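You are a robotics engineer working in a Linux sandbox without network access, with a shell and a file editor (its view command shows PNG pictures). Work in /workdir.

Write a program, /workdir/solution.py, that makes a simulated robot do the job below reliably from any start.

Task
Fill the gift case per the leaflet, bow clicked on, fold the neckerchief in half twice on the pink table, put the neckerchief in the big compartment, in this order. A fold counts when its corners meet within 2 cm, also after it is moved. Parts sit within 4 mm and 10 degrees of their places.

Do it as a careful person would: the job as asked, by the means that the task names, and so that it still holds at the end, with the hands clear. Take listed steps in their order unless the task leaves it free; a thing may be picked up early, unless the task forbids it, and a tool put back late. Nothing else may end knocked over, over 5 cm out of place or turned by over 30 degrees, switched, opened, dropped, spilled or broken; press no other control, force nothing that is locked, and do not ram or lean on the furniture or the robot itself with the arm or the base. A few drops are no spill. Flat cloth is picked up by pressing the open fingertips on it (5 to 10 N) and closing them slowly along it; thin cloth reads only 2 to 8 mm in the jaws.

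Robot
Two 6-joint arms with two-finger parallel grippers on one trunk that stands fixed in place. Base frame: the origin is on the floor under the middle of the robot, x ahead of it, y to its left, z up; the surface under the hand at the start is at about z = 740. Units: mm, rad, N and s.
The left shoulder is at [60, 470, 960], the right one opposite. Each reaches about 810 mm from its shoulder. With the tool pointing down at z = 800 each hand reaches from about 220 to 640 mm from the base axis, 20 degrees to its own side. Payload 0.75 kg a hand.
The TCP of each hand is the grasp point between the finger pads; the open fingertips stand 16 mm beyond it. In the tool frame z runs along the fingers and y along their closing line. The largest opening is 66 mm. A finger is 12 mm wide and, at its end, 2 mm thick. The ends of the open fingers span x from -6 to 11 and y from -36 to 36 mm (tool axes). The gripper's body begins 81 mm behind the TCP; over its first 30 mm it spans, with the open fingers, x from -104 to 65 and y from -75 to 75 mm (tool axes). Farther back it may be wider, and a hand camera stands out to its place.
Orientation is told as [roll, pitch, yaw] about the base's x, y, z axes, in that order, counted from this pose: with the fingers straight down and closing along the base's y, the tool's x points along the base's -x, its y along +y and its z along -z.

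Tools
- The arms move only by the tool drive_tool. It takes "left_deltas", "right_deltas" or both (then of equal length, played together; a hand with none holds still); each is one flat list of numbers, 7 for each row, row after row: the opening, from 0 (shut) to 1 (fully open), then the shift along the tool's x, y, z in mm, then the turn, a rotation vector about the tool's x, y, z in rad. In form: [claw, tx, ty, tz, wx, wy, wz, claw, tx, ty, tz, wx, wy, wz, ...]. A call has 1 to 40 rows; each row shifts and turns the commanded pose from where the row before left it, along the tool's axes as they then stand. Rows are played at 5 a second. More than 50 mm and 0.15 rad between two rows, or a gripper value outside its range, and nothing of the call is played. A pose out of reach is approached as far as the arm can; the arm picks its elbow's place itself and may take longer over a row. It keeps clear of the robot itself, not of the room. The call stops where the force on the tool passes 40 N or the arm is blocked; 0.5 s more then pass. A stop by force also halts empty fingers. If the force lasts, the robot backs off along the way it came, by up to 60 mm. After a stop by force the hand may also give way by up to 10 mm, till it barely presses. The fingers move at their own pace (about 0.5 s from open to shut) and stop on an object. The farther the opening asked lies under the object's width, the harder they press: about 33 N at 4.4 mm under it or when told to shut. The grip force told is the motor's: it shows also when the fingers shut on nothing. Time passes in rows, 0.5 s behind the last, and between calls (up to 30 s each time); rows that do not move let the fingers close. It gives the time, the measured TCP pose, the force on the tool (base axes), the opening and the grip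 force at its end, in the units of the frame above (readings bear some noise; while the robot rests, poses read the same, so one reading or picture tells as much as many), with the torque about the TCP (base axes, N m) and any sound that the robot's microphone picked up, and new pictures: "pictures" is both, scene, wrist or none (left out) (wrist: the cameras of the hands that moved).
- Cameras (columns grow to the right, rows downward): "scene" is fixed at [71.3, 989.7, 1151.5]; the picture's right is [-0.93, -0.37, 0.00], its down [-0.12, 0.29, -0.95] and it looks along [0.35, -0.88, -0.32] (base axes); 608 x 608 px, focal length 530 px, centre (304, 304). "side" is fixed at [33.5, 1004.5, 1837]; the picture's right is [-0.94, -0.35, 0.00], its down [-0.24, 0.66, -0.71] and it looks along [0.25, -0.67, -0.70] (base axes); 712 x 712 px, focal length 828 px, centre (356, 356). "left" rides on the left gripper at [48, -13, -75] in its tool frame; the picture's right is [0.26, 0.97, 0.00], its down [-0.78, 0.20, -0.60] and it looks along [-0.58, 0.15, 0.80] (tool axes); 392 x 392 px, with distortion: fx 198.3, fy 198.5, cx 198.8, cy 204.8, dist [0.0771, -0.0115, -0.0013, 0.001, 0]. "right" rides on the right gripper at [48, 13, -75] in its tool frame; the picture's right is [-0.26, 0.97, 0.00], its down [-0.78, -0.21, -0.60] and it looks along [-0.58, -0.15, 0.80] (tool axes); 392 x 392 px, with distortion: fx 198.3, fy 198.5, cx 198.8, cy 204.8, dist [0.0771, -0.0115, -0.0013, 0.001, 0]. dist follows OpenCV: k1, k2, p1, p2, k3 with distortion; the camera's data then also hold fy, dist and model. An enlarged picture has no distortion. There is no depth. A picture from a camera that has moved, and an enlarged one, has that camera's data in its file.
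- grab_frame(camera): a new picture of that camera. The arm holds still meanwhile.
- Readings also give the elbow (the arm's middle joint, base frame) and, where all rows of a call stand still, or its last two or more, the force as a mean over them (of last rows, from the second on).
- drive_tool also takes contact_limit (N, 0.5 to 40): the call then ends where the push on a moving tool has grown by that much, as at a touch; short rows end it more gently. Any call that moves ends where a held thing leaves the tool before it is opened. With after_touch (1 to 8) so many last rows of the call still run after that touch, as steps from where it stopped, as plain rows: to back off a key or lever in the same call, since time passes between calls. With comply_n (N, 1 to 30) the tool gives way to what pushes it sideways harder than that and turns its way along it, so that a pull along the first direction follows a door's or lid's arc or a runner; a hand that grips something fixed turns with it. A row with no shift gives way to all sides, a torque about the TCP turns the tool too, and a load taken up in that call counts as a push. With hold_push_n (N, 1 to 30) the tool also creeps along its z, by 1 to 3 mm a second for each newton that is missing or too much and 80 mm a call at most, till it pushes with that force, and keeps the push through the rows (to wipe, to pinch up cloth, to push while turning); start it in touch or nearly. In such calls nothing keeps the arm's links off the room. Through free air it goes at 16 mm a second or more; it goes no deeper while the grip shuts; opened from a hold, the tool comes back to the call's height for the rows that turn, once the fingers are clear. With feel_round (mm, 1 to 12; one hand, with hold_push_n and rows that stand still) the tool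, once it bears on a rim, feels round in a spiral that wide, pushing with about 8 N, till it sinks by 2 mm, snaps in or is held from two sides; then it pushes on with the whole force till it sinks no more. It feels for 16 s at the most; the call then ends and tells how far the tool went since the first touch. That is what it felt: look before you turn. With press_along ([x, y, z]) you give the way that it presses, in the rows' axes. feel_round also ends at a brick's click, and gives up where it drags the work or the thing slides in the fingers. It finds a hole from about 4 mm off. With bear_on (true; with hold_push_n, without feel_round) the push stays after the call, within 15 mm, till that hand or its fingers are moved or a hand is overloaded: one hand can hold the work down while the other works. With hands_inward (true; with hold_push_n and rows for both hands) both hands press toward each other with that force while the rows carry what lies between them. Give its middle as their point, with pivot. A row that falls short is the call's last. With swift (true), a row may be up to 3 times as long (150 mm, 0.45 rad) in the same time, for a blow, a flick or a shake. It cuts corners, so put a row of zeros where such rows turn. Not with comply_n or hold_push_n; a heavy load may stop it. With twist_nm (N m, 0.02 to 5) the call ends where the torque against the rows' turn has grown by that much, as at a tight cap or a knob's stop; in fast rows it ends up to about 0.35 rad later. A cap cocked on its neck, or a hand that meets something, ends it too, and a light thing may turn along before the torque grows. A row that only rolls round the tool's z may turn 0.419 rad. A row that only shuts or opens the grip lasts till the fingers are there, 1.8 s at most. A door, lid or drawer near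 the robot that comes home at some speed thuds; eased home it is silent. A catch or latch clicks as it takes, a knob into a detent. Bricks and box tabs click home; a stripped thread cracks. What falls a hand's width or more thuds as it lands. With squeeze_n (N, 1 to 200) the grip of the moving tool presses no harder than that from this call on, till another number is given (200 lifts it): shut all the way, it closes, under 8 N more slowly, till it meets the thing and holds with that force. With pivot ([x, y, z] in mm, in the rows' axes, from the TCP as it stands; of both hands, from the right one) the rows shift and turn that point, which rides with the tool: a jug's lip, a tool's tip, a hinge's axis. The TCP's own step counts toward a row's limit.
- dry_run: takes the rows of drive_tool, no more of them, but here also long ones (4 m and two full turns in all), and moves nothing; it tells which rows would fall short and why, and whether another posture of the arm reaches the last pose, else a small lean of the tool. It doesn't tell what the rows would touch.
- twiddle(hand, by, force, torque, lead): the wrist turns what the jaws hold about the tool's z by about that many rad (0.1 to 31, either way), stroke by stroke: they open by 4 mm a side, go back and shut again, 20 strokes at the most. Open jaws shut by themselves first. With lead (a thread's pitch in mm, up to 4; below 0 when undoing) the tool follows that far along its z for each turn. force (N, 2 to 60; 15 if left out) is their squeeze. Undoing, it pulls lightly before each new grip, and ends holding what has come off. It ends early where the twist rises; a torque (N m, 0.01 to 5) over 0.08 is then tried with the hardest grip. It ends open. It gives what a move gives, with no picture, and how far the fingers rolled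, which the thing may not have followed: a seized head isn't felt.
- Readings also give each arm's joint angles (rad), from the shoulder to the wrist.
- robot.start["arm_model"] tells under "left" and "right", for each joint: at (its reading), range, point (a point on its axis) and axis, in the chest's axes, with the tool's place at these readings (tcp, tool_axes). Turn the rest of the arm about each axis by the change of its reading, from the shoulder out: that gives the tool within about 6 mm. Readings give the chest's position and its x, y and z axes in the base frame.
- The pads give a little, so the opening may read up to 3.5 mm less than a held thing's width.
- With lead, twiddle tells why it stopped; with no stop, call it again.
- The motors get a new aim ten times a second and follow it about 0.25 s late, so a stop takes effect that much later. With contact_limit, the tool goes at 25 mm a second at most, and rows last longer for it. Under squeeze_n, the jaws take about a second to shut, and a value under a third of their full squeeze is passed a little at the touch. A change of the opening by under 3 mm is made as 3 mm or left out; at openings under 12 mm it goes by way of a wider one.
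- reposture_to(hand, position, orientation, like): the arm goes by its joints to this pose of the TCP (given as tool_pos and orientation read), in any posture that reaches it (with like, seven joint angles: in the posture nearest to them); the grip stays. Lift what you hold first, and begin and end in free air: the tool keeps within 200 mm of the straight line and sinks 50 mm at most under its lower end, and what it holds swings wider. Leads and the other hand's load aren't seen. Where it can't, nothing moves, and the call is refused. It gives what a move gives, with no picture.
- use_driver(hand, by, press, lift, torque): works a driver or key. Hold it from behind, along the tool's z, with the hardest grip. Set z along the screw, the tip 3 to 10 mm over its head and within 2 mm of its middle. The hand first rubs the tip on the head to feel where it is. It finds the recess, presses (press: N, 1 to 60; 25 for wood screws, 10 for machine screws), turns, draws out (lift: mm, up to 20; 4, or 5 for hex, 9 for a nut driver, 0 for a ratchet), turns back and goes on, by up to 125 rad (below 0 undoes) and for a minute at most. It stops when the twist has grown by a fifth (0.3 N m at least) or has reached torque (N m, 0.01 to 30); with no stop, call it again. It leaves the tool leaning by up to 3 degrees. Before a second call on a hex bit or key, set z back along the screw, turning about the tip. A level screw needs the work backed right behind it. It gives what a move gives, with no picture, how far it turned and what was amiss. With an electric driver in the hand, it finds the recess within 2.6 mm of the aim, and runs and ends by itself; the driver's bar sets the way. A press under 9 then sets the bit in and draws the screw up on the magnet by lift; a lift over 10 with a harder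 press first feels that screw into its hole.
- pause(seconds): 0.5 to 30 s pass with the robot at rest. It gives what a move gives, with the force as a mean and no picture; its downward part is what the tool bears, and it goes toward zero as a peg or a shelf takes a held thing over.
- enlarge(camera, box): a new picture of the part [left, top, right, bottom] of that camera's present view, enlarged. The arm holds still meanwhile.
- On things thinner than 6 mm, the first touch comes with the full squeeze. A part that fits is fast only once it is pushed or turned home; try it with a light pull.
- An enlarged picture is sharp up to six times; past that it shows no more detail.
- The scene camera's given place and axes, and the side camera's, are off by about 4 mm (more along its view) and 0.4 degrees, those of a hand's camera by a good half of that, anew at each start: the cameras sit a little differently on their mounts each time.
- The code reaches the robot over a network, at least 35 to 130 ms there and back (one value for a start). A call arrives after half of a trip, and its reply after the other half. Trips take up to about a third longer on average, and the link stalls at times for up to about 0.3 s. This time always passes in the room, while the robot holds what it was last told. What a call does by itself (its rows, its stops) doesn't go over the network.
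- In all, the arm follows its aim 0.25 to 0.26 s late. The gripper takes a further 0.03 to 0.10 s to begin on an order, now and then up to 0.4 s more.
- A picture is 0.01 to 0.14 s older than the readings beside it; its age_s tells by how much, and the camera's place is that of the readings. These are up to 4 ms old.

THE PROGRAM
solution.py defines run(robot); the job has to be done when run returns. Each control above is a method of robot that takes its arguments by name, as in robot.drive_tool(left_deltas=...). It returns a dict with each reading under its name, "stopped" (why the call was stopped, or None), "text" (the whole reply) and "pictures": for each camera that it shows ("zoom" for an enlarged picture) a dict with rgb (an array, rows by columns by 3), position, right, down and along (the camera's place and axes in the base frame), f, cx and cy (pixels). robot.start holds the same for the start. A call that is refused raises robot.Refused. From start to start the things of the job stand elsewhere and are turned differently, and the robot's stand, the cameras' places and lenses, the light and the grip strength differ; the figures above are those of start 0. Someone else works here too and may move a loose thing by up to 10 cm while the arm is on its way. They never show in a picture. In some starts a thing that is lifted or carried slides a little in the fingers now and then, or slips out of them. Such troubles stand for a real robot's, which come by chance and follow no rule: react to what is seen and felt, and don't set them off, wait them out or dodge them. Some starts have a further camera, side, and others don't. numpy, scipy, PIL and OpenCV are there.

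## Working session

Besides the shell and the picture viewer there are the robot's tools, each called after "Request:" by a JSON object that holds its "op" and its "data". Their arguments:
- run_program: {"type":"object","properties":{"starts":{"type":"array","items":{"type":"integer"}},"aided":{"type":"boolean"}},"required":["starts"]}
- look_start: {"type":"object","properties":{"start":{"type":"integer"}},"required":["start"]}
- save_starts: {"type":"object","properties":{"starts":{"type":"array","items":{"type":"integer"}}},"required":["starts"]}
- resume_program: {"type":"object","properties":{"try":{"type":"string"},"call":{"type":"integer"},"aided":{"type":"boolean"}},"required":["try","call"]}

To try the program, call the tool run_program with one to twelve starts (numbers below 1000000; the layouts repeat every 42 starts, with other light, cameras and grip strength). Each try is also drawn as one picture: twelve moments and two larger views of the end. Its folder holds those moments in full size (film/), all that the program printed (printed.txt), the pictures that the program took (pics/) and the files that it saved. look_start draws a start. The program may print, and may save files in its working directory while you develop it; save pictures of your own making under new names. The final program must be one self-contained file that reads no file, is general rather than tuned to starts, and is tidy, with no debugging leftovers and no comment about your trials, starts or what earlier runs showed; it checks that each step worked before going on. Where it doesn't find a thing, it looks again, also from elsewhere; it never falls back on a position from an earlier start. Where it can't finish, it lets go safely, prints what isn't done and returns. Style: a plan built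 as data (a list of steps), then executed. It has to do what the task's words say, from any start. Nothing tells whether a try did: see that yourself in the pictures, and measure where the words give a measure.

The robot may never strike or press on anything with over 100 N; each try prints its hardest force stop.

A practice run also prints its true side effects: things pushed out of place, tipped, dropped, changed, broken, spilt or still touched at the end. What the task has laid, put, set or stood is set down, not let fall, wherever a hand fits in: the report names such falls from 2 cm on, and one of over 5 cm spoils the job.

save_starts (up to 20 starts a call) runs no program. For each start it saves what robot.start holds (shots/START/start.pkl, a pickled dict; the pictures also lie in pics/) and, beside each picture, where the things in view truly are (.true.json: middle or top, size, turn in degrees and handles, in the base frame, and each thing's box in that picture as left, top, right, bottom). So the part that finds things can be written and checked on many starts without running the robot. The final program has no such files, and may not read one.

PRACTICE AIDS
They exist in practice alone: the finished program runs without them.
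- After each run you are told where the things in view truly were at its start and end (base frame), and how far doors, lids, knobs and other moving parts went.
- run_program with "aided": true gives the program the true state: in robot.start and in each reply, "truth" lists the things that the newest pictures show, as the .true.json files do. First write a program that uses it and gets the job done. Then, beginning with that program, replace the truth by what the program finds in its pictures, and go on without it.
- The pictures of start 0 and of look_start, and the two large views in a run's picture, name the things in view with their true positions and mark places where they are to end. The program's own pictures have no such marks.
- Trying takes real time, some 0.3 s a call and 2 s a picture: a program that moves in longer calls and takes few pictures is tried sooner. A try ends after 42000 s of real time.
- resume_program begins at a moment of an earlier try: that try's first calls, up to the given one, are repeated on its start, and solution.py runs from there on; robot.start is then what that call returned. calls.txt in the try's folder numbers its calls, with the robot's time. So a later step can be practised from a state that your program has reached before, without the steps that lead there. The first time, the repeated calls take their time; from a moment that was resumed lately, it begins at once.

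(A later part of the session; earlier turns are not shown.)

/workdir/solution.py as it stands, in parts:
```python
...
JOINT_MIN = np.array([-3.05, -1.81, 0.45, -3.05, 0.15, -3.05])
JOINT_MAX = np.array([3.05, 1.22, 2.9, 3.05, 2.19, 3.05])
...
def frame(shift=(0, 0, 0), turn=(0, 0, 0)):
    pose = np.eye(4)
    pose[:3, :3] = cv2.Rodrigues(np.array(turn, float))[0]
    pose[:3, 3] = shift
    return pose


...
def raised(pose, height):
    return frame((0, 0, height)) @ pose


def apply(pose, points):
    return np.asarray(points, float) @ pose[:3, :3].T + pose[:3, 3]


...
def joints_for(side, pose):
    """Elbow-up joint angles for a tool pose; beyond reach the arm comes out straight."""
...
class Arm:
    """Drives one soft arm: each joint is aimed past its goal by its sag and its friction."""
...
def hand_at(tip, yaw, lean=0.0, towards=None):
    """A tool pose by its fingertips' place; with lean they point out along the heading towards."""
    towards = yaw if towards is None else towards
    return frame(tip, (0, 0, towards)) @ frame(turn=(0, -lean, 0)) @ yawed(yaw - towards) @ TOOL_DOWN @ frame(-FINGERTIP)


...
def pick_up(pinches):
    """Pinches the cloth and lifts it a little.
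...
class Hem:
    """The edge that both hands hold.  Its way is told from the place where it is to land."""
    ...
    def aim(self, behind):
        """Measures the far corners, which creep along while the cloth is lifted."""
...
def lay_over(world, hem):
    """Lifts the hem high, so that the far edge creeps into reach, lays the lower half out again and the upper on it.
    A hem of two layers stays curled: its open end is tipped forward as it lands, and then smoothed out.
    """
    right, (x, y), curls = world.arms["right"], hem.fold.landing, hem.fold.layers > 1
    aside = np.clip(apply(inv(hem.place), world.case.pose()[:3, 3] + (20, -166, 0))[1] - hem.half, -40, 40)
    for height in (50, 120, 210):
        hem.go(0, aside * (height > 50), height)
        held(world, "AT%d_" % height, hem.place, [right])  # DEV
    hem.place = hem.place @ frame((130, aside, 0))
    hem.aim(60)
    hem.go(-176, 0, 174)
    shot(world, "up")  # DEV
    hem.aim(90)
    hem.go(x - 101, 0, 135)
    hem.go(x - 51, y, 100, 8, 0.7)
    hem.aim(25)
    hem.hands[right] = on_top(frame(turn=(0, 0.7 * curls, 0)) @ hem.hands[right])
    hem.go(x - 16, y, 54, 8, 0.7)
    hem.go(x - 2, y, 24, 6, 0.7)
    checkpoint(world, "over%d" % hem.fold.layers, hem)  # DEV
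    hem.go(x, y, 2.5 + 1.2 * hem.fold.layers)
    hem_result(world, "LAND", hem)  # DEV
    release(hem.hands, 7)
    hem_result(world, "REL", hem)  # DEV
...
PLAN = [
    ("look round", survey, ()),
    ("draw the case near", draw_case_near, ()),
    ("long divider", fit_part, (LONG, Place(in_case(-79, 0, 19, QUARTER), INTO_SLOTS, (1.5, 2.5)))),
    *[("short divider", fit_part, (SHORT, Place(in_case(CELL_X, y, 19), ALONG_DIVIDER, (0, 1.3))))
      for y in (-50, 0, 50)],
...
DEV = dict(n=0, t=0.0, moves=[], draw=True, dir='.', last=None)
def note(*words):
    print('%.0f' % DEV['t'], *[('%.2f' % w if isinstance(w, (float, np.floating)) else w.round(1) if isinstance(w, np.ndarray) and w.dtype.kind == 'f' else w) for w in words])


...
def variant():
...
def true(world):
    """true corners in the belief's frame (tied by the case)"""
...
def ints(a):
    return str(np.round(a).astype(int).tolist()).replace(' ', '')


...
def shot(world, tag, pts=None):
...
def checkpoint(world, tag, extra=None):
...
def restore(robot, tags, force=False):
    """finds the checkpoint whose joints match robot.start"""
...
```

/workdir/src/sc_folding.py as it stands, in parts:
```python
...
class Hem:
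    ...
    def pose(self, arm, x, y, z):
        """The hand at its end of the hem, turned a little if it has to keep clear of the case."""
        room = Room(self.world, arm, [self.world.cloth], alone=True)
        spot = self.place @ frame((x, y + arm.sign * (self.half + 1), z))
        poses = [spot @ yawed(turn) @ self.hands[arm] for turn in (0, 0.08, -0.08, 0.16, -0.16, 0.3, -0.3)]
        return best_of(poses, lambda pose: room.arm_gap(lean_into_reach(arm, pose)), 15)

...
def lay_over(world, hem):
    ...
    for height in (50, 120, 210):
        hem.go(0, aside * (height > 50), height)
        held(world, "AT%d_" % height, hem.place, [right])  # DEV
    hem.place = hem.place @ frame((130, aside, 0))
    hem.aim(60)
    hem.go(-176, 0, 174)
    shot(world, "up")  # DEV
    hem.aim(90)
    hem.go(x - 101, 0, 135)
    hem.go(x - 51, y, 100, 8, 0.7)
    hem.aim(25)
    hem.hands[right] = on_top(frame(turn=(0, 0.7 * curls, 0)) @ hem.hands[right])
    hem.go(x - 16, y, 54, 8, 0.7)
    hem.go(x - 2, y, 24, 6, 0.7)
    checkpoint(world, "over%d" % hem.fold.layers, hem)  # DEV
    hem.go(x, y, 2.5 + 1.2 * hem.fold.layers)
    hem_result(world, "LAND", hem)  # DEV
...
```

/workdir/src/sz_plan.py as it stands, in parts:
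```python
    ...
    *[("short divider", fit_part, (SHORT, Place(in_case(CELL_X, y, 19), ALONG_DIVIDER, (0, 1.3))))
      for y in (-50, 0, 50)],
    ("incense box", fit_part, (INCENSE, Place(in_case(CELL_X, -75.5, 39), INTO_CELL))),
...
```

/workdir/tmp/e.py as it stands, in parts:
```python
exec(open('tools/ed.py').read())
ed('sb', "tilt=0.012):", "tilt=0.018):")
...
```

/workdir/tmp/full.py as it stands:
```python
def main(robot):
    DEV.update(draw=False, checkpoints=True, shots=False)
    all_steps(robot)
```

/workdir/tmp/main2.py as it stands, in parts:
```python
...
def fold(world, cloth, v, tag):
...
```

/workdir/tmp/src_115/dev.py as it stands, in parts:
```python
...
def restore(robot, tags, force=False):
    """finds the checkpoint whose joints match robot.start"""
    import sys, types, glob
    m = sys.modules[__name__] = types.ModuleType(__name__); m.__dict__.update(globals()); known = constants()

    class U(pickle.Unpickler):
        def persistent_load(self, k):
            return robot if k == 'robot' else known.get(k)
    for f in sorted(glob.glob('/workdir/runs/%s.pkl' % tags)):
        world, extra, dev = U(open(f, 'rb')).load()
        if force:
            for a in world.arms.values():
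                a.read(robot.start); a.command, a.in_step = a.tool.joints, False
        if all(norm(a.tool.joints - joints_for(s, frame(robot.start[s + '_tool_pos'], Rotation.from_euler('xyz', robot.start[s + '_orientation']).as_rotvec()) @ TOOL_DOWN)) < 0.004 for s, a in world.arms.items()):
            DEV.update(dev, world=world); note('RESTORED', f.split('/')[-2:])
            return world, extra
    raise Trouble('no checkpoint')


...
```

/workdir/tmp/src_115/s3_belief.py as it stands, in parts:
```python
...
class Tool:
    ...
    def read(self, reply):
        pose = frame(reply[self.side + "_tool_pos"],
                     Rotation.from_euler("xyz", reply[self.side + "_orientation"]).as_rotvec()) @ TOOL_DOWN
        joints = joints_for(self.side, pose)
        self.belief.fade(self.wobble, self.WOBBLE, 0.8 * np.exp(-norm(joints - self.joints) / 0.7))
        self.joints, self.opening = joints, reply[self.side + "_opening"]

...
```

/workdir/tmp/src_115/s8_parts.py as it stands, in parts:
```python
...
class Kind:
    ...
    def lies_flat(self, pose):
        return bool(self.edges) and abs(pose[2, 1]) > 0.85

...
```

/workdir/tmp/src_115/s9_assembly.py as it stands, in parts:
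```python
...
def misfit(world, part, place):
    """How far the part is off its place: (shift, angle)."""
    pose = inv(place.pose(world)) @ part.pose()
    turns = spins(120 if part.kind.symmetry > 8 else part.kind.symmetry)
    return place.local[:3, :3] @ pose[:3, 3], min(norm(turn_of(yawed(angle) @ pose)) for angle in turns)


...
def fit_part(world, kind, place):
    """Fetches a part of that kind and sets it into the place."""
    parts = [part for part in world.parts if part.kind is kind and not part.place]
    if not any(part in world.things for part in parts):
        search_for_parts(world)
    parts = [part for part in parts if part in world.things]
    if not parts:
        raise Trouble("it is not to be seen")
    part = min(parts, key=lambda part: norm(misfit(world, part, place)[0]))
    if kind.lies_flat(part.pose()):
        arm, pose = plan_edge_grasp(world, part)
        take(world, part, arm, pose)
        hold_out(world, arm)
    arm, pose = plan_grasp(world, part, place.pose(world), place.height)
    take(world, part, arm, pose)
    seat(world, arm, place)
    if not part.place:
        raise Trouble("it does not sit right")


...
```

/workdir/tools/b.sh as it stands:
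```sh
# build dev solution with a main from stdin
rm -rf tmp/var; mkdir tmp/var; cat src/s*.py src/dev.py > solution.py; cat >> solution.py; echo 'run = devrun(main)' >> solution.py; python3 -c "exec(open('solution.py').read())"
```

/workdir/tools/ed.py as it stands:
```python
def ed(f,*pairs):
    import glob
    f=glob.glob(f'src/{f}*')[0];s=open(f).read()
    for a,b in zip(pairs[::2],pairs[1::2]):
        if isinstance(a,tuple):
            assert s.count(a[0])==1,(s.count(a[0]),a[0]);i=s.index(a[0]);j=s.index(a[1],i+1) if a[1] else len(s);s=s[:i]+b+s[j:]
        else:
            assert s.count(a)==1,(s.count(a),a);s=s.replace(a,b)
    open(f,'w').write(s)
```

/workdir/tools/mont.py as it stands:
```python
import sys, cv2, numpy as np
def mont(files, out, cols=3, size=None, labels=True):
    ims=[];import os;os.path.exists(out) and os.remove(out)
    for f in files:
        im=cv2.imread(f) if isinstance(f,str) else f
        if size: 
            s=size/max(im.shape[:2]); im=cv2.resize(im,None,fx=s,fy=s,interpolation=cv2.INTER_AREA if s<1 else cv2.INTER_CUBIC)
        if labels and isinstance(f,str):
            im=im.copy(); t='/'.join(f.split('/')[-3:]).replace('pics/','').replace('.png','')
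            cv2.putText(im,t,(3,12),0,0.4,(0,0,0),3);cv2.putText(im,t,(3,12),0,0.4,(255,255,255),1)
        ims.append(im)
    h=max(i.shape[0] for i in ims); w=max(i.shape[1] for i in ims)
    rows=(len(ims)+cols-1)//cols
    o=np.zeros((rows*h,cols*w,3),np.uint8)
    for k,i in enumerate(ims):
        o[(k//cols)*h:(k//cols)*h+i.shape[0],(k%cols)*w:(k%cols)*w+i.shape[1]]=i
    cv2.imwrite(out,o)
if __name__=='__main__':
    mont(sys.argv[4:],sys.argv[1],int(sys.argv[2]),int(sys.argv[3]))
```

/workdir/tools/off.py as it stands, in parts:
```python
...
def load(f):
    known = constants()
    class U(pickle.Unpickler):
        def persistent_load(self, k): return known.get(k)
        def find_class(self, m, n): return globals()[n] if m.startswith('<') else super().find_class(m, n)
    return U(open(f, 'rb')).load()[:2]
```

View /workdir/tmp/m.png

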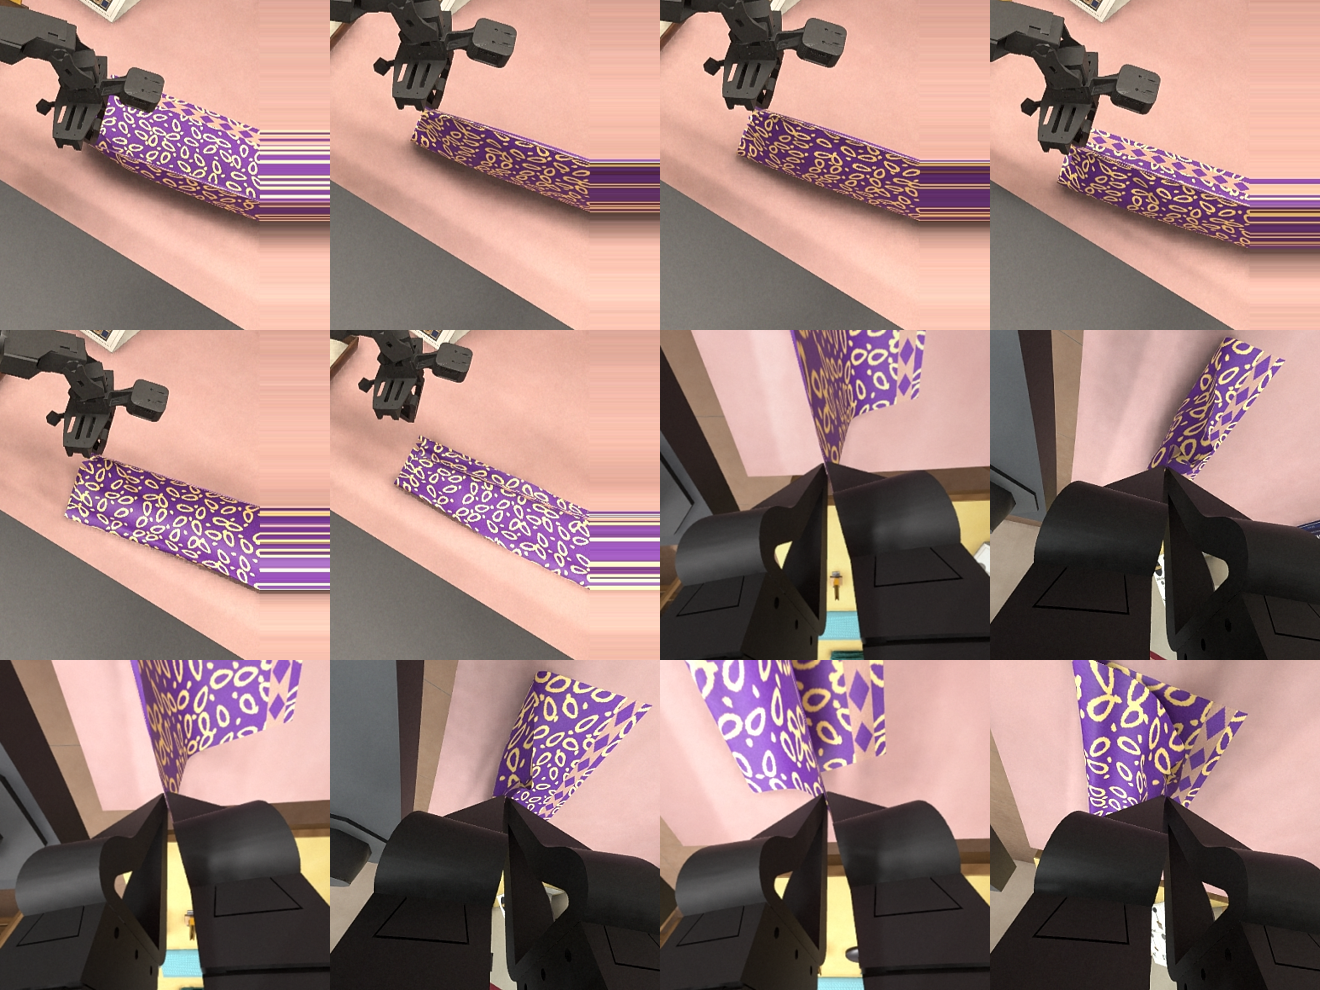

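```bash
cd /workdir && cat > tools/creep.py <<'E'
import glob,re,sys,pickle,numpy as np
for d in sorted(glob.glob('runs/*')):
    if int(d[5:8])<int(sys.argv[1]): continue
    try: t=open(d+'/out.txt').read(); log=pickle.load(open(d+'/log.pkl','rb'))
    except Exception: continue
    for f in sys.argv[2]:
        m=re.findall(r'CHECKPOINT press%s (\d+)'%f,t); o=re.findall(r'CHECKPOINT over%s (\d+)'%f,t)
        if not m or not o: continue
        S=[]
        for n,k,r in log[int(m[-1]):int(o[-1])+2]:
            c=[x for x in r.get('truth') or [] if x['name']=='neckerchief']
            if c and n=='drive_tool': S.append((np.array(c[0]['own_corners']),r))
        if len(S)<8: continue
        i=int(np.argmax([c[:,2].max() for c,r in S])); c=S[i][0]
        lo=np.where(c[:,2]<800)[0]; hi=np.where(c[:,2]>800)[0]
        if len(hi)!=2: continue
        tips=lambda r:np.linalg.norm(np.subtract(r['left_tool_pos'],r['right_tool_pos']))
        print(d[5:].replace('start',''),f,'far',[[int(c[j,0])]+[int(s[j,0]-c[j,0]) for s,r in S[i+1:]] for j in lo],'hem',int(np.linalg.norm(c[hi[0]]-c[hi[1]])),'tips',[round(tips(r)-tips(S[1][1])) for s,r in S[i-2:i+3]],S[i][1]['left_opening'],S[i][1]['right_opening'],re.findall(r'REL%s gap (\d+) .* (\S+)\n'%f,t))
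E
python3 tools/creep.py 100 1
```

```text
100_0 1 far [[520, -3, -3, -2, -1, -1, -1], [437, -1, 0, 0, 1, 1, -1]] hem 334 tips [-2, -3, -1, -2, -2] 1.7 1.6 [('11', '0.48')]
100_1 1 far [[520, 0, 0, 0, 0, 0, 0], [437, -3, -2, -2, -2, -2, -2]] hem 333 tips [4, 5, 6, 4, 4] 1.8 1.6 [('13', '0.49')]
100_11 1 far [[521, -1, -3, -2, -1, 0, -1], [439, -1, 0, 1, 2, 2, 2]] hem 331 tips [-1, -2, -2, -2, -2] 1.7 1.8 [('10', '0.50')]
100_16 1 far [[503, -4, -4, -3, 0, 1, 1], [435, 0, 0, 0, 1, 1, 1]] hem 328 tips [3, -1, -2, 0, -1] 1.6 1.8 [('7', '0.48')]
100_27 1 far [[510, -5, -6, -5, -4, -4, -5], [429, 1, 1, 1, 1, 1, 1]] hem 329 tips [-4, -5, -5, -6, -6] 1.9 1.5 [('16', '0.49')]
100_29 1 far [[520, -4, -4, -4, -3, -3, -3], [439, 0, 0, 0, 2, 2, 1]] hem 332 tips [3, 5, 6, 5, 6] 1.8 1.8 [('17', '0.48')]
105_46 1 far [[517, -4, -4, -4, -2, -2, -2], [441, -1, -1, -1, 0, 0, 0]] hem 328 tips [2, 8, 9, 8, 8] 1.5 1.8 [('10', '0.49')]
105_56 1 far [[511, -3, -4, -3, -2, -2, -2], [433, 1, 1, 1, 2, 2, 2]] hem 332 tips [2, 4, 3, 1, 4] 1.5 1.5 [('12', '0.48')]
105_58 1 far [[516, -2, -2, -1, 0, 0, 0], [432, -1, -2, -1, 0, 0, 0]] hem 334 tips [-1, 0, 2, -1, 0] 1.8 1.8 [('8', '0.48')]
105_63 1 far [[518, -3, -3, -2, -2, -1, -3], [438, -1, -1, -1, 0, 0, -1]] hem 326 tips [4, 6, 8, 6, 5] 1.0 1.6 [('15', '0.49')]
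105_67 1 far [[453, -7, -8, -7, -7, -7, -8], [416, 1, 2, 2, 2, 2, 0]] hem 326 tips [1, 2, 2, 2, 3] 1.8 1.8 [('18', '0.50')]
109_17 1 far [[421, -23, -24, -24, -24, -24, -24], [410, -24, -30, -30, -30, -30, -30]] hem 326 tips [4, 3, 5, 5, 5] 1.8 1.8 [('10', '0.46')]
109_2 1 far [[507, -25, -28, -28, -27, -27, -31], [431, -24, -26, -26, -25, -25, -29]] hem 325 tips [0, -3, -3, -3, -3] 1.8 1.8 [('16', '0.49')]
109_25 1 far [[462, 0, 1, 1, 1, 1, 1], [439, -3, -3, -3, -3, -3, -3]] hem 327 tips [2, 3, 3, 3, 4] 1.2 1.7 [('13', '0.48')]
109_6 1 far [[508, -5, -5, -5, -4, -4, -5], [431, 1, 1, 1, 1, 2, 0]] hem 326 tips [6, 8, 8, 8, 7] 1.7 1.7 [('13', '0.48')]
109_9 1 far [[441, -2, -1, -1, 1, 5, 6], [420, -1, -1, -1, 0, 1, 0]] hem 334 tips [3, 8, 8, 8, 10] 1.7 1.7 [('7', '0.47')]
116_1 1 far [[513, 0, 0, 1, 1, 2, 4], [438, -4, -5, -5, -5, -5, -6]] hem 327 tips [4, 4, 5, 7, 5] 1.6 1.8 [('22', '0.48')]
116_17 1 far [[438, -6, -7, -7, -7, -7, -8], [418, 2, 2, 2, 2, 2, 2]] hem 335 tips [-1, 0, 2, 1, 2] 1.8 1.0 [('8', '0.48')]
116_18 1 far [[435, -3, -4, -4, -3, -3, -3], [426, -2, -1, -1, 0, 0, 0]] hem 334 tips [4, 7, 10, 9, 7] 1.7 1.7 [('8', '0.49')]
116_25 1 far [[466, 0, 0, 1, 1, 1, 1], [438, -1, -1, -1, -1, -1, -1]] hem 326 tips [2, 4, 3, 2, 3] 1.7 1.7 [('16', '0.49')]
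116_6 1 far [[503, -7, -9, -8, -6, -6, -6], [427, -2, 0, 0, 2, 2, -2]] hem 326 tips [8, 12, 11, 11, 10] 1.7 1.7 [('14', '0.48')]
116_63 1 far [[527, 0, 0, 0, 0, 0, 0], [440, -1, -1, -1, -1, -1, -1]] hem 329 tips [5, 9, 9, 9, 8] 1.6 1.6 [('12', '0.49')]
125_100 1 far [[517, -2, -4, -3, -3, -3, -3], [432, 1, 2, 2, 2, 3, 2]] hem 337 tips [0, -1, 0, 0, 2] 1.5 1.8 [('10', '0.48')]
125_86 1 far [[518, -6, -8, -8, -8, -8, -11], [449, 0, 1, 1, 1, 1, 1]] hem 331 tips [-2, -2, -4, -5, -3] 1.8 1.8 [('16', '0.48')]
125_92 1 far [[515, -7, -8, -7, -7, -7, -7], [438, -1, 0, 0, 0, 0, 0]] hem 335 tips [2, 4, 4, 4, 2] 1.6 1.6 [('10', '0.48')]
125_96 1 far [[518, -3, -4, -3, -3, -3, -3], [436, -2, -1, -1, -1, -1, -1]] hem 330 tips [3, 5, 5, 4, 3] 1.8 1.8 [('13', '0.48')]
125_97 1 far [[502, -22, -24, -27, -34, -34, -34], [445, -35, -46, -45, -17, -10, -9]] hem 330 tips [6, 9, 11, 10, 9] 1.2 1.6 [('49', '0.41')]
```

```bash
cd /workdir && python3 - <<'E'
import cv2,numpy as np,glob,re
def row(d,fs):
    out=[]
    for f in fs:
        im=cv2.imread(f'runs/{d}/pics/{f}.png'); out.append(cv2.resize(im[0:190,130:360] if 'left' in f else im[0:190,100:330],None,fx=1.6,fy=1.6,interpolation=cv2.INTER_CUBIC))
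    return np.hstack(out)
import os
fs=sorted(f[:-4] for f in os.listdir('runs/125_start96/pics') if f.endswith('png') and ('left' in f or 'right' in f))
pairs=[(a,b) for a,b in zip(fs,fs[1:]) if 'right' in a and 'left' in b and int(b[:3])==int(a[:3])+1]
print(pairs)
p=pairs[-6:]
cv2.imwrite('tmp/m.png',np.vstack([row('125_start97',['452_right','453_left','457_right','458_left']),row('125_start96',[*p[0],*p[1]])]))
E
```

```text
[('424_right', '425_left'), ('429_right', '430_left'), ('436_right', '437_left'), ('509_right', '510_left'), ('514_right', '515_left'), ('520_right', '521_left')]
```

View /workdir/tmp/m.png

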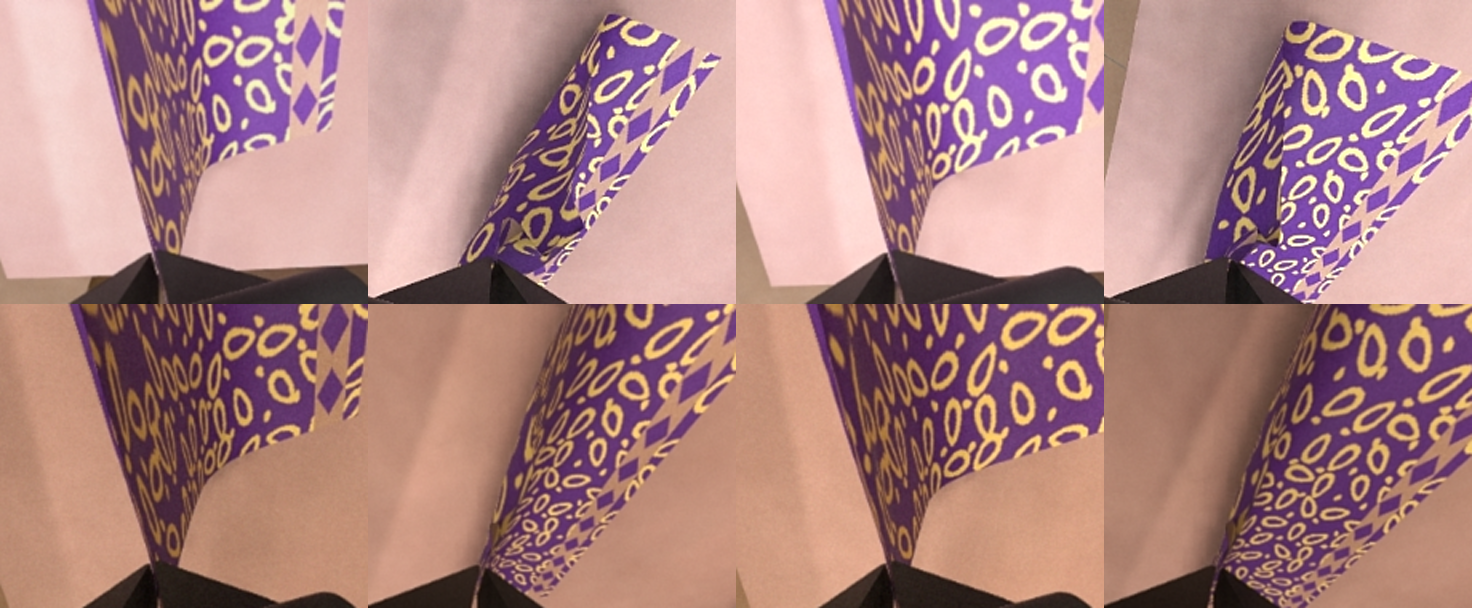

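```bash
cd /workdir && python3 - <<'E'
exec(open('tools/ed.py').read())
ed('sc','''    hem.aim(60)
    hem.go(-176, 0, 174)
    shot(world, "up")  # DEV
    hem.aim(90)
''','''    hem.aim(60)
    hem.go(-176, 0, 174)
    shot(world, "up")  # DEV
    checkpoint(world, "up%d" % hem.fold.layers, hem)  # DEV
    hem.aim(90)
    hem.go(*DEV.get("lay", (-178, 0, 168)))  # DEV
''')
E
cat > tmp/step.py <<'E'
def main(robot):
    DEV.update(draw=False, checkpoints=False, shots=False)
    world, pinches = restore(robot, '125_start97/cp_press1')
    v = VARS[variant()]; note('V', v); DEV.update(v)
    g = globals(); old = carry, press_on
    def once(*a): g['carry'] = old[0]
    g['carry'], g['press_on'] = once, lambda *a: None
    pick_up(pinches); g['press_on'] = old[1]
    og = Hem.go
    def go(self, *a):
        og(self, *a); note('GO', a[:3], ints(apply(inv(self.place), true(world))[:, ::2]))
        DEV['shots'] = True; shot(world, 'go'); DEV['shots'] = False
    Hem.go = go
    lay_over(world, Hem(world, PLAN[12][2][0], {p.arm: p for p in pinches}))
VARS = [dict(lay=(-178, 0, 168)), dict(lay=(-184, 0, 158))]
E
sh tools/b.sh < tmp/step.py; cat tools/replay.py | head -40; python3 - <<'E'
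src=open('/workdir/solution.py').read(); exec(src)
class A:
    side='right'
    class tool:
        readings_at=staticmethod(lambda p: joints_for('right',p))
    leeway=Arm.leeway; reaches=Arm.reaches
a=A()
for y in (15,65,115):
    for t in range(-60,61,10):
        o=[]
        for yaw in (0,np.pi):
            P=frame((288,y,765),(0,0,yaw))@hand_at((0,0,2),0,np.radians(t))
            o.append((round(a.leeway(P),2),round(a.leeway(raised(P,46)),2),np.degrees(joints_for('right',P)).round().astype(int).tolist()))
        if max(o)[0]>-0.15: print(y,t,max(o))
print(np.degrees(JOINT_MIN),np.degrees(JOINT_MAX))
E
```

```text
import pickle,glob,sys,numpy as np,cv2
src=''.join(open(f).read() for f in sorted(glob.glob('/workdir/src/s*.py'))+['/workdir/src/dev.py'])
__name__='<run_path>'; exec(src)
class Replay:
    """plays back the replies of a run, whatever is asked"""
    class Refused(Exception): pass
    def __init__(s,run,at=0):
        s.log=pickle.load(open('/workdir/runs/%s/log.pkl'%run,'rb')); s.at=at
        files=sorted(glob.glob('/workdir/runs/%s/pics/*.png'%run),key=lambda f:int(f.split('/')[-1].split('_')[0]))
        calls=[r for n,k,r in s.log[1:] if n in('grab_frame','enlarge')]
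        for r,f in zip(calls[::-1],files[::-1]): r['file']=f
        s.start=s.log[at][2]
    def __getattr__(s,name):
        def call(**k):
            if name in('grab_frame','enlarge'):
                s.at=next(i for i in range(s.at+1,len(s.log)) if s.log[i][0]==name and s.log[i][1]['camera']==k['camera'])
                r=s.log[s.at][2]
                for p in r['pictures'].values(): p['rgb']=cv2.imread(r['file'])[...,::-1].copy()
                if r.get('truth'): DEV['truth']=r['truth']
            elif s.log[s.at+1][0] not in('grab_frame','enlarge'): s.at+=1
            return s.log[s.at][2]
        return call
15 -60 (np.float64(0.27), np.float64(0.38), [85, 54, 82, -71, 66, -49])
15 -50 (np.float64(0.34), np.float64(0.45), [83, 50, 83, -62, 60, -58])
15 -40 (np.float64(0.39), np.float64(0.49), [80, 47, 82, -51, 55, -68])
15 -30 (np.float64(0.43), np.float64(0.51), [77, 46, 80, -38, 53, -81])
15 -20 (np.float64(0.43), np.float64(0.51), [73, 45, 77, -24, 54, -94])
15 -10 (np.float64(0.41), np.float64(0.49), [69, 46, 73, -11, 58, -105])
15 0 (np.float64(0.37), np.float64(0.44), [65, 49, 67, 0, 64, -115])
15 10 (np.float64(0.41), np.float64(0.48), [68, 47, 72, -11, 58, 74])
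15 20 (np.float64(0.43), np.float64(0.51), [72, 45, 76, -24, 54, 85])
15 30 (np.float64(0.43), np.float64(0.52), [76, 45, 80, -37, 53, 98])
15 40 (np.float64(0.4), np.float64(0.5), [79, 47, 82, -50, 55, 111])
15 50 (np.float64(0.36), np.float64(0.46), [82, 49, 83, -62, 60, 121])
15 60 (np.float64(0.29), np.float64(0.4), [85, 53, 82, -71, 66, 130])
65 -60 (np.float64(0.13), np.float64(0.24), [86, 62, 64, -67, 70, -59])
65 -50 (np.float64(0.2), np.float64(0.29), [84, 59, 65, -57, 65, -67])
65 -40 (np.float64(0.24), np.float64(0.33), [81, 56, 64, -46, 62, -76])
65 -30 (np.float64(0.27), np.float64(0.35), [78, 55, 62, -34, 61, -86])
65 -20 (np.float64(0.27), np.float64(0.34), [74, 55, 58, -22, 63, -96])
65 -10 (np.float64(0.24), np.float64(0.3), [71, 56, 53, -10, 68, -106])
65 0 (np.float64(0.17), np.float64(0.23), [67, 60, 45, 0, 75, -113])
65 10 (np.float64(0.22), np.float64(0.29), [70, 57, 51, -10, 69, 73])
65 20 (np.float64(0.26), np.float64(0.33), [74, 55, 57, -21, 64, 82])
65 30 (np.float64(0.27), np.float64(0.35), [77, 54, 61, -34, 62, 93])
65 40 (np.float64(0.25), np.float64(0.34), [80, 55, 64, -46, 62, 103])
65 50 (np.float64(0.21), np.float64(0.31), [83, 58, 65, -57, 65, 112])
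65 60 (np.float64(0.15), np.float64(0.25), [85, 61, 64, -67, 70, 120])
115 -60 (np.float64(-0.1), np.float64(0.01), [86, 76, 35, -63, 77, -74])
115 -50 (np.float64(-0.03), np.float64(0.06), [84, 72, 37, -52, 74, -79])
115 -40 (np.float64(0.0), np.float64(0.09), [82, 70, 36, -42, 73, -86])
115 -30 (np.float64(0.01), np.float64(0.07), [79, 70, 31, -31, 75, -94])
115 -20 (np.float64(-0.1), np.float64(-0.25), [76, 74, 20, -20, 82, -102])
115 30 (np.float64(-0.0), np.float64(0.04), [78, 70, 30, -30, 76, 84])
115 40 (np.float64(0.01), np.float64(0.09), [81, 69, 35, -42, 73, 93])
115 50 (np.float64(-0.02), np.float64(0.07), [84, 71, 37, -52, 74, 100])
115 60 (np.float64(-0.08), np.float64(0.03), [86, 75, 36, -63, 77, 106])
[-174.75 -103.71   25.78 -174.75    8.59 -174.75] [174.75  69.9  166.16 174.75 125.48 174.75]
```

Request:
{"op": "resume_program", "data": {"try": "125_start97", "call": 401, "aided": true}}

```text
start 97: the program ran to its end; ended at 511 s after 0 calls; force stops 0; side effects: wg scarf is still touched; picture: runs/126_start97/film.png
truly, at the start (base frame, mm): long divider middle [415.0, 402.0, 765.0], turned 0.0 degrees; short divider middle [285.0, 533.0, 765.0], turned -90.0 degrees; short divider middle [285.0, 497.0, 765.0], turned -90.0 degrees; short divider middle [285.0, 461.0, 765.0], turned -90.0 degrees; greeting card middle [285.0, 569.0, 767.0], turned 0.0 degrees; soap box middle [598.0, 546.0, 779.0], turned -62.0 degrees; rose water bottle middle [697.0, 503.0, 785.0], turned 34.0 degrees; amber oil bottle middle [260.0, 632.0, 785.0], turned 33.0 degrees; incense box middle [504.0, 476.0, 779.0], turned -95.0 degrees; red bow middle [374.0, 537.0, 752.0], turned -26.0 degrees; neckerchief middle [421.0, -114.0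, 740.0], its own corners [[224.0, 24.0, 740.0], [283.0, -311.0, 740.0], [618.0, -252.0, 740.0], [559.0, 83.0, 740.0]], 100% lying open; pink table top [580.0, 130.0, 740.0], turned -90.0 degrees; big compartment top [447.0, 245.0, 746.0], turned -90.0 degrees; gift case middle [415.0, 245.0, 765.0], turned -90.0 degrees
truly, at the end (base frame, mm): long divider middle [336.0, 245.0, 765.0], turned -90.0 degrees; short divider middle [307.0, 295.0, 765.0], turned -90.0 degrees; short divider middle [307.0, 245.0, 765.0], turned -90.0 degrees; short divider middle [306.0, 195.0, 765.0], turned -90.0 degrees; greeting card middle [553.0, 185.0, 799.0], turned -90.0 degrees; soap box middle [307.0, 319.0, 785.0], turned -90.0 degrees; rose water bottle middle [308.0, 269.0, 791.0], turned -52.0 degrees; amber oil bottle middle [307.0, 219.0, 791.0], turned -59.0 degrees; incense box middle [307.0, 168.0, 785.0], turned -180.0 degrees; red bow middle [553.0, 245.0, 788.0], turned -135.0 degrees; neckerchief middle [487.0, -267.0, 740.0], its own corners [[284.0, -138.0, 740.0], [359.0, -470.0, 740.0], [690.0, -396.0, 740.0], [616.0, -64.0, 740.0]], 100% lying open; big compartment top [446.0, 245.0, 746.0], turned -90.0 degrees; gift case middle [415.0, 245.0, 765.0], turned -90.0 degrees
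```

```bash
cd /workdir && grep -E "GO|TEST|REL|Error|TROUBLE|SEEN" runs/126*/out.txt; python3 tools/mont.py tmp/m.png 5 300 runs/126*/c*.jpg
```

```text
[ WARN:0@0.010] global loadsave.cpp:275 findDecoder imread_('runs/126*/c*.jpg'): can't open/read file: check file path/integrity
Traceback (most recent call last):
  File "/workdir/tools/mont.py", line 19, in <module>
    mont(sys.argv[4:],sys.argv[1],int(sys.argv[2]),int(sys.argv[3]))
    ~~~~^^^^^^^^^^^^^^^^^^^^^^^^^^^^^^^^^^^^^^^^^^^^^^^^^^^^^^^^^^^^
  File "/workdir/tools/mont.py", line 7, in mont
    s=size/max(im.shape[:2]); im=cv2.resize(im,None,fx=s,fy=s,interpolation=cv2.INTER_AREA if s<1 else cv2.INTER_CUBIC)
               ^^^^^^^^
AttributeError: 'NoneType' object has no attribute 'shape'
```

```bash
cd /workdir && cat runs/126*/out.txt | tail; ls runs/125_start97/*.pkl | head -30; grep -E "^(400|401|402) " runs/125_start97/calls.txt
```

```text
    main(rec)
    ~~~~^^^^^
  File "solution.py", line 2433, in main
    world, pinches = restore(robot, '125_start97/cp_press1')
                     ~~~~~~~^^^^^^^^^^^^^^^^^^^^^^^^^^^^^^^^
  File "solution.py", line 2421, in restore
    raise Trouble('no checkpoint')
<run_path>.Trouble: no checkpoint

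real 0.008944511413574219 cpu 0.631186467
runs/125_start97/cp_fold1.pkl
runs/125_start97/cp_fold2.pkl
runs/125_start97/cp_over1.pkl
runs/125_start97/cp_over2.pkl
runs/125_start97/cp_press1.pkl
runs/125_start97/cp_press2.pkl
runs/125_start97/cp_press3.pkl
runs/125_start97/cp_ready.pkl
runs/125_start97/cp_step0.pkl
runs/125_start97/cp_step1.pkl
runs/125_start97/cp_step10.pkl
runs/125_start97/cp_step11.pkl
runs/125_start97/cp_step12.pkl
runs/125_start97/cp_step13.pkl
runs/125_start97/cp_step14.pkl
runs/125_start97/cp_step15.pkl
runs/125_start97/cp_step16.pkl
runs/125_start97/cp_step2.pkl
runs/125_start97/cp_step3.pkl
runs/125_start97/cp_step4.pkl
runs/125_start97/cp_step5.pkl
runs/125_start97/cp_step6.pkl
runs/125_start97/cp_step7.pkl
runs/125_start97/cp_step8.pkl
runs/125_start97/cp_step9.pkl
runs/125_start97/log.pkl
runs/125_start97/moves.pkl
400 508.9 s drive_tool
401 510.6 s drive_tool
402 514.0 s drive_tool
```

```bash
cd /workdir && sed -i 's/@ TOOL_DOWN)) < 0.004 for s, a/@ TOOL_DOWN)) < 0.012 for s, a/' src/dev.py && sh tools/b.sh < tmp/step.py
```

```text
(no output)
```

Request:
{"op": "resume_program", "data": {"try": "125_start97", "call": 401, "aided": true}}

```text
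start 97: the program ran to its end; ended at 551 s after 63 calls; force stops 0; side effects: none; picture: runs/127_start97/film.png
truly, at the start (base frame, mm): long divider middle [415.0, 402.0, 765.0], turned 0.0 degrees; short divider middle [285.0, 533.0, 765.0], turned -90.0 degrees; short divider middle [285.0, 497.0, 765.0], turned -90.0 degrees; short divider middle [285.0, 461.0, 765.0], turned -90.0 degrees; greeting card middle [285.0, 569.0, 767.0], turned 0.0 degrees; soap box middle [598.0, 546.0, 779.0], turned -62.0 degrees; rose water bottle middle [697.0, 503.0, 785.0], turned 34.0 degrees; amber oil bottle middle [260.0, 632.0, 785.0], turned 33.0 degrees; incense box middle [504.0, 476.0, 779.0], turned -95.0 degrees; red bow middle [374.0, 537.0, 752.0], turned -26.0 degrees; neckerchief middle [421.0, -114.0, 740.0], its own corners [[224.0, 24.0, 740.0], [283.0, -311.0, 740.0], [618.0, -252.0, 740.0], [559.0, 83.0, 740.0]], 100% lying open; pink table top [580.0, 130.0, 740.0], turned -90.0 degrees; big compartment top [447.0, 245.0, 746.0], turned -90.0 degrees; gift case middle [415.0, 245.0, 765.0], turned -90.0 degrees
truly, at the end (base frame, mm): long divider middle [336.0, 245.0, 765.0], turned -90.0 degrees; short divider middle [307.0, 295.0, 765.0], turned -90.0 degrees; short divider middle [307.0, 245.0, 765.0], turned -90.0 degrees; short divider middle [306.0, 195.0, 765.0], turned -90.0 degrees; greeting card middle [553.0, 185.0, 799.0], turned -90.0 degrees; soap box middle [307.0, 319.0, 785.0], turned -90.0 degrees; rose water bottle middle [308.0, 269.0, 791.0], turned -52.0 degrees; amber oil bottle middle [307.0, 219.0, 791.0], turned -59.0 degrees; incense box middle [307.0, 168.0, 785.0], turned -180.0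 degrees; red bow middle [553.0, 245.0, 788.0], turned -135.0 degrees; neckerchief middle [406.0, -256.0, 741.0], its own corners [[432.0, -83.0, 749.0], [506.0, -402.0, 745.0], [505.0, -410.0, 740.0], [439.0, -76.0, 740.0]], 48% lying open; pink table top [580.0, 130.0, 740.0], turned -90.0 degrees; big compartment top [446.0, 245.0, 746.0], turned -90.0 degrees; gift case middle [415.0, 245.0, 765.0], turned -90.0 degrees; gift case leaflet middle [780.0, 177.0, 873.0], turned -103.0 degrees
```

```bash
cd /workdir && grep -E "GO|TEST|REL|Error|TROUBLE|SEEN|Trouble" runs/127*/out.txt; python3 tools/mont.py tmp/m.png 5 300 runs/127*/c*.jpg
```

```text
518 TEST ['r', 'l'] [(1.6, 12.7), (1.2, 12.3)]
520 GO (0, np.float64(0.0), 50) [[-1,50],[-5,57],[277,0],[279,0]]
523 GO (0, np.float64(40.0), 120) [[0,121],[-4,127],[207,0],[250,0]]
526 GO (0, np.float64(40.0), 210) [[2,213],[-2,216],[136,0],[153,0]]
526 SEEN left [[2,-2,0]]
526 SEEN right [[0,-5,0]]
529 GO (-176, 0, 174) [[-175,175],[-177,182],[-1,0],[-1,0]]
529 SEEN left [[2,2,0]]
529 SEEN right [[-2,-4,0]]
531 GO (-178, 0, 168) [[-177,166],[-181,176],[-1,0],[-2,0]]
534 GO (-110, 0, 135) [[-109,136],[-113,142],[0,0],[-2,0]]
537 GO (-60, -4, 100) [[-62,99],[-64,106],[0,0],[-2,0]]
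537 SEEN left [[1,-1,0]]
537 SEEN right [[0,-4,0]]
540 GO (-25, -4, 54) [[-25,55],[-27,61],[0,0],[3,0]]
543 GO (-11, -4, 24) [[-11,31],[-14,32],[0,0],[4,0]]
545 GO (-9, -4, 3.7) [[-10,6],[-11,12],[0,0],[6,0]]
551 REL1 gap 13 xy 10 [[-8,-5,9],[3,8,5]] [0,-6] 9 0.48
```

```bash
cd /workdir && python3 - <<'E'
exec(open('tools/ed.py').read())
ed('sc',('    hem.aim(60)\n','    hem.go(x - 101'),'''    for behind, height in ((60, 174), (90, 168)):
        hem.aim(behind)
        hem.go(-177, 0, height)
''')
ed('sz','for y in (-50, 0, 50)','for y in (50, 0, -50)')
ed('s9','key=lambda part: norm(misfit(world, part, place)[0]))','key=lambda part: (kind.lies_flat(part.pose()), norm(misfit(world, part, place)[0])))')
E
sh tools/b.sh < tmp/full.py
```

```text
(no output)
```

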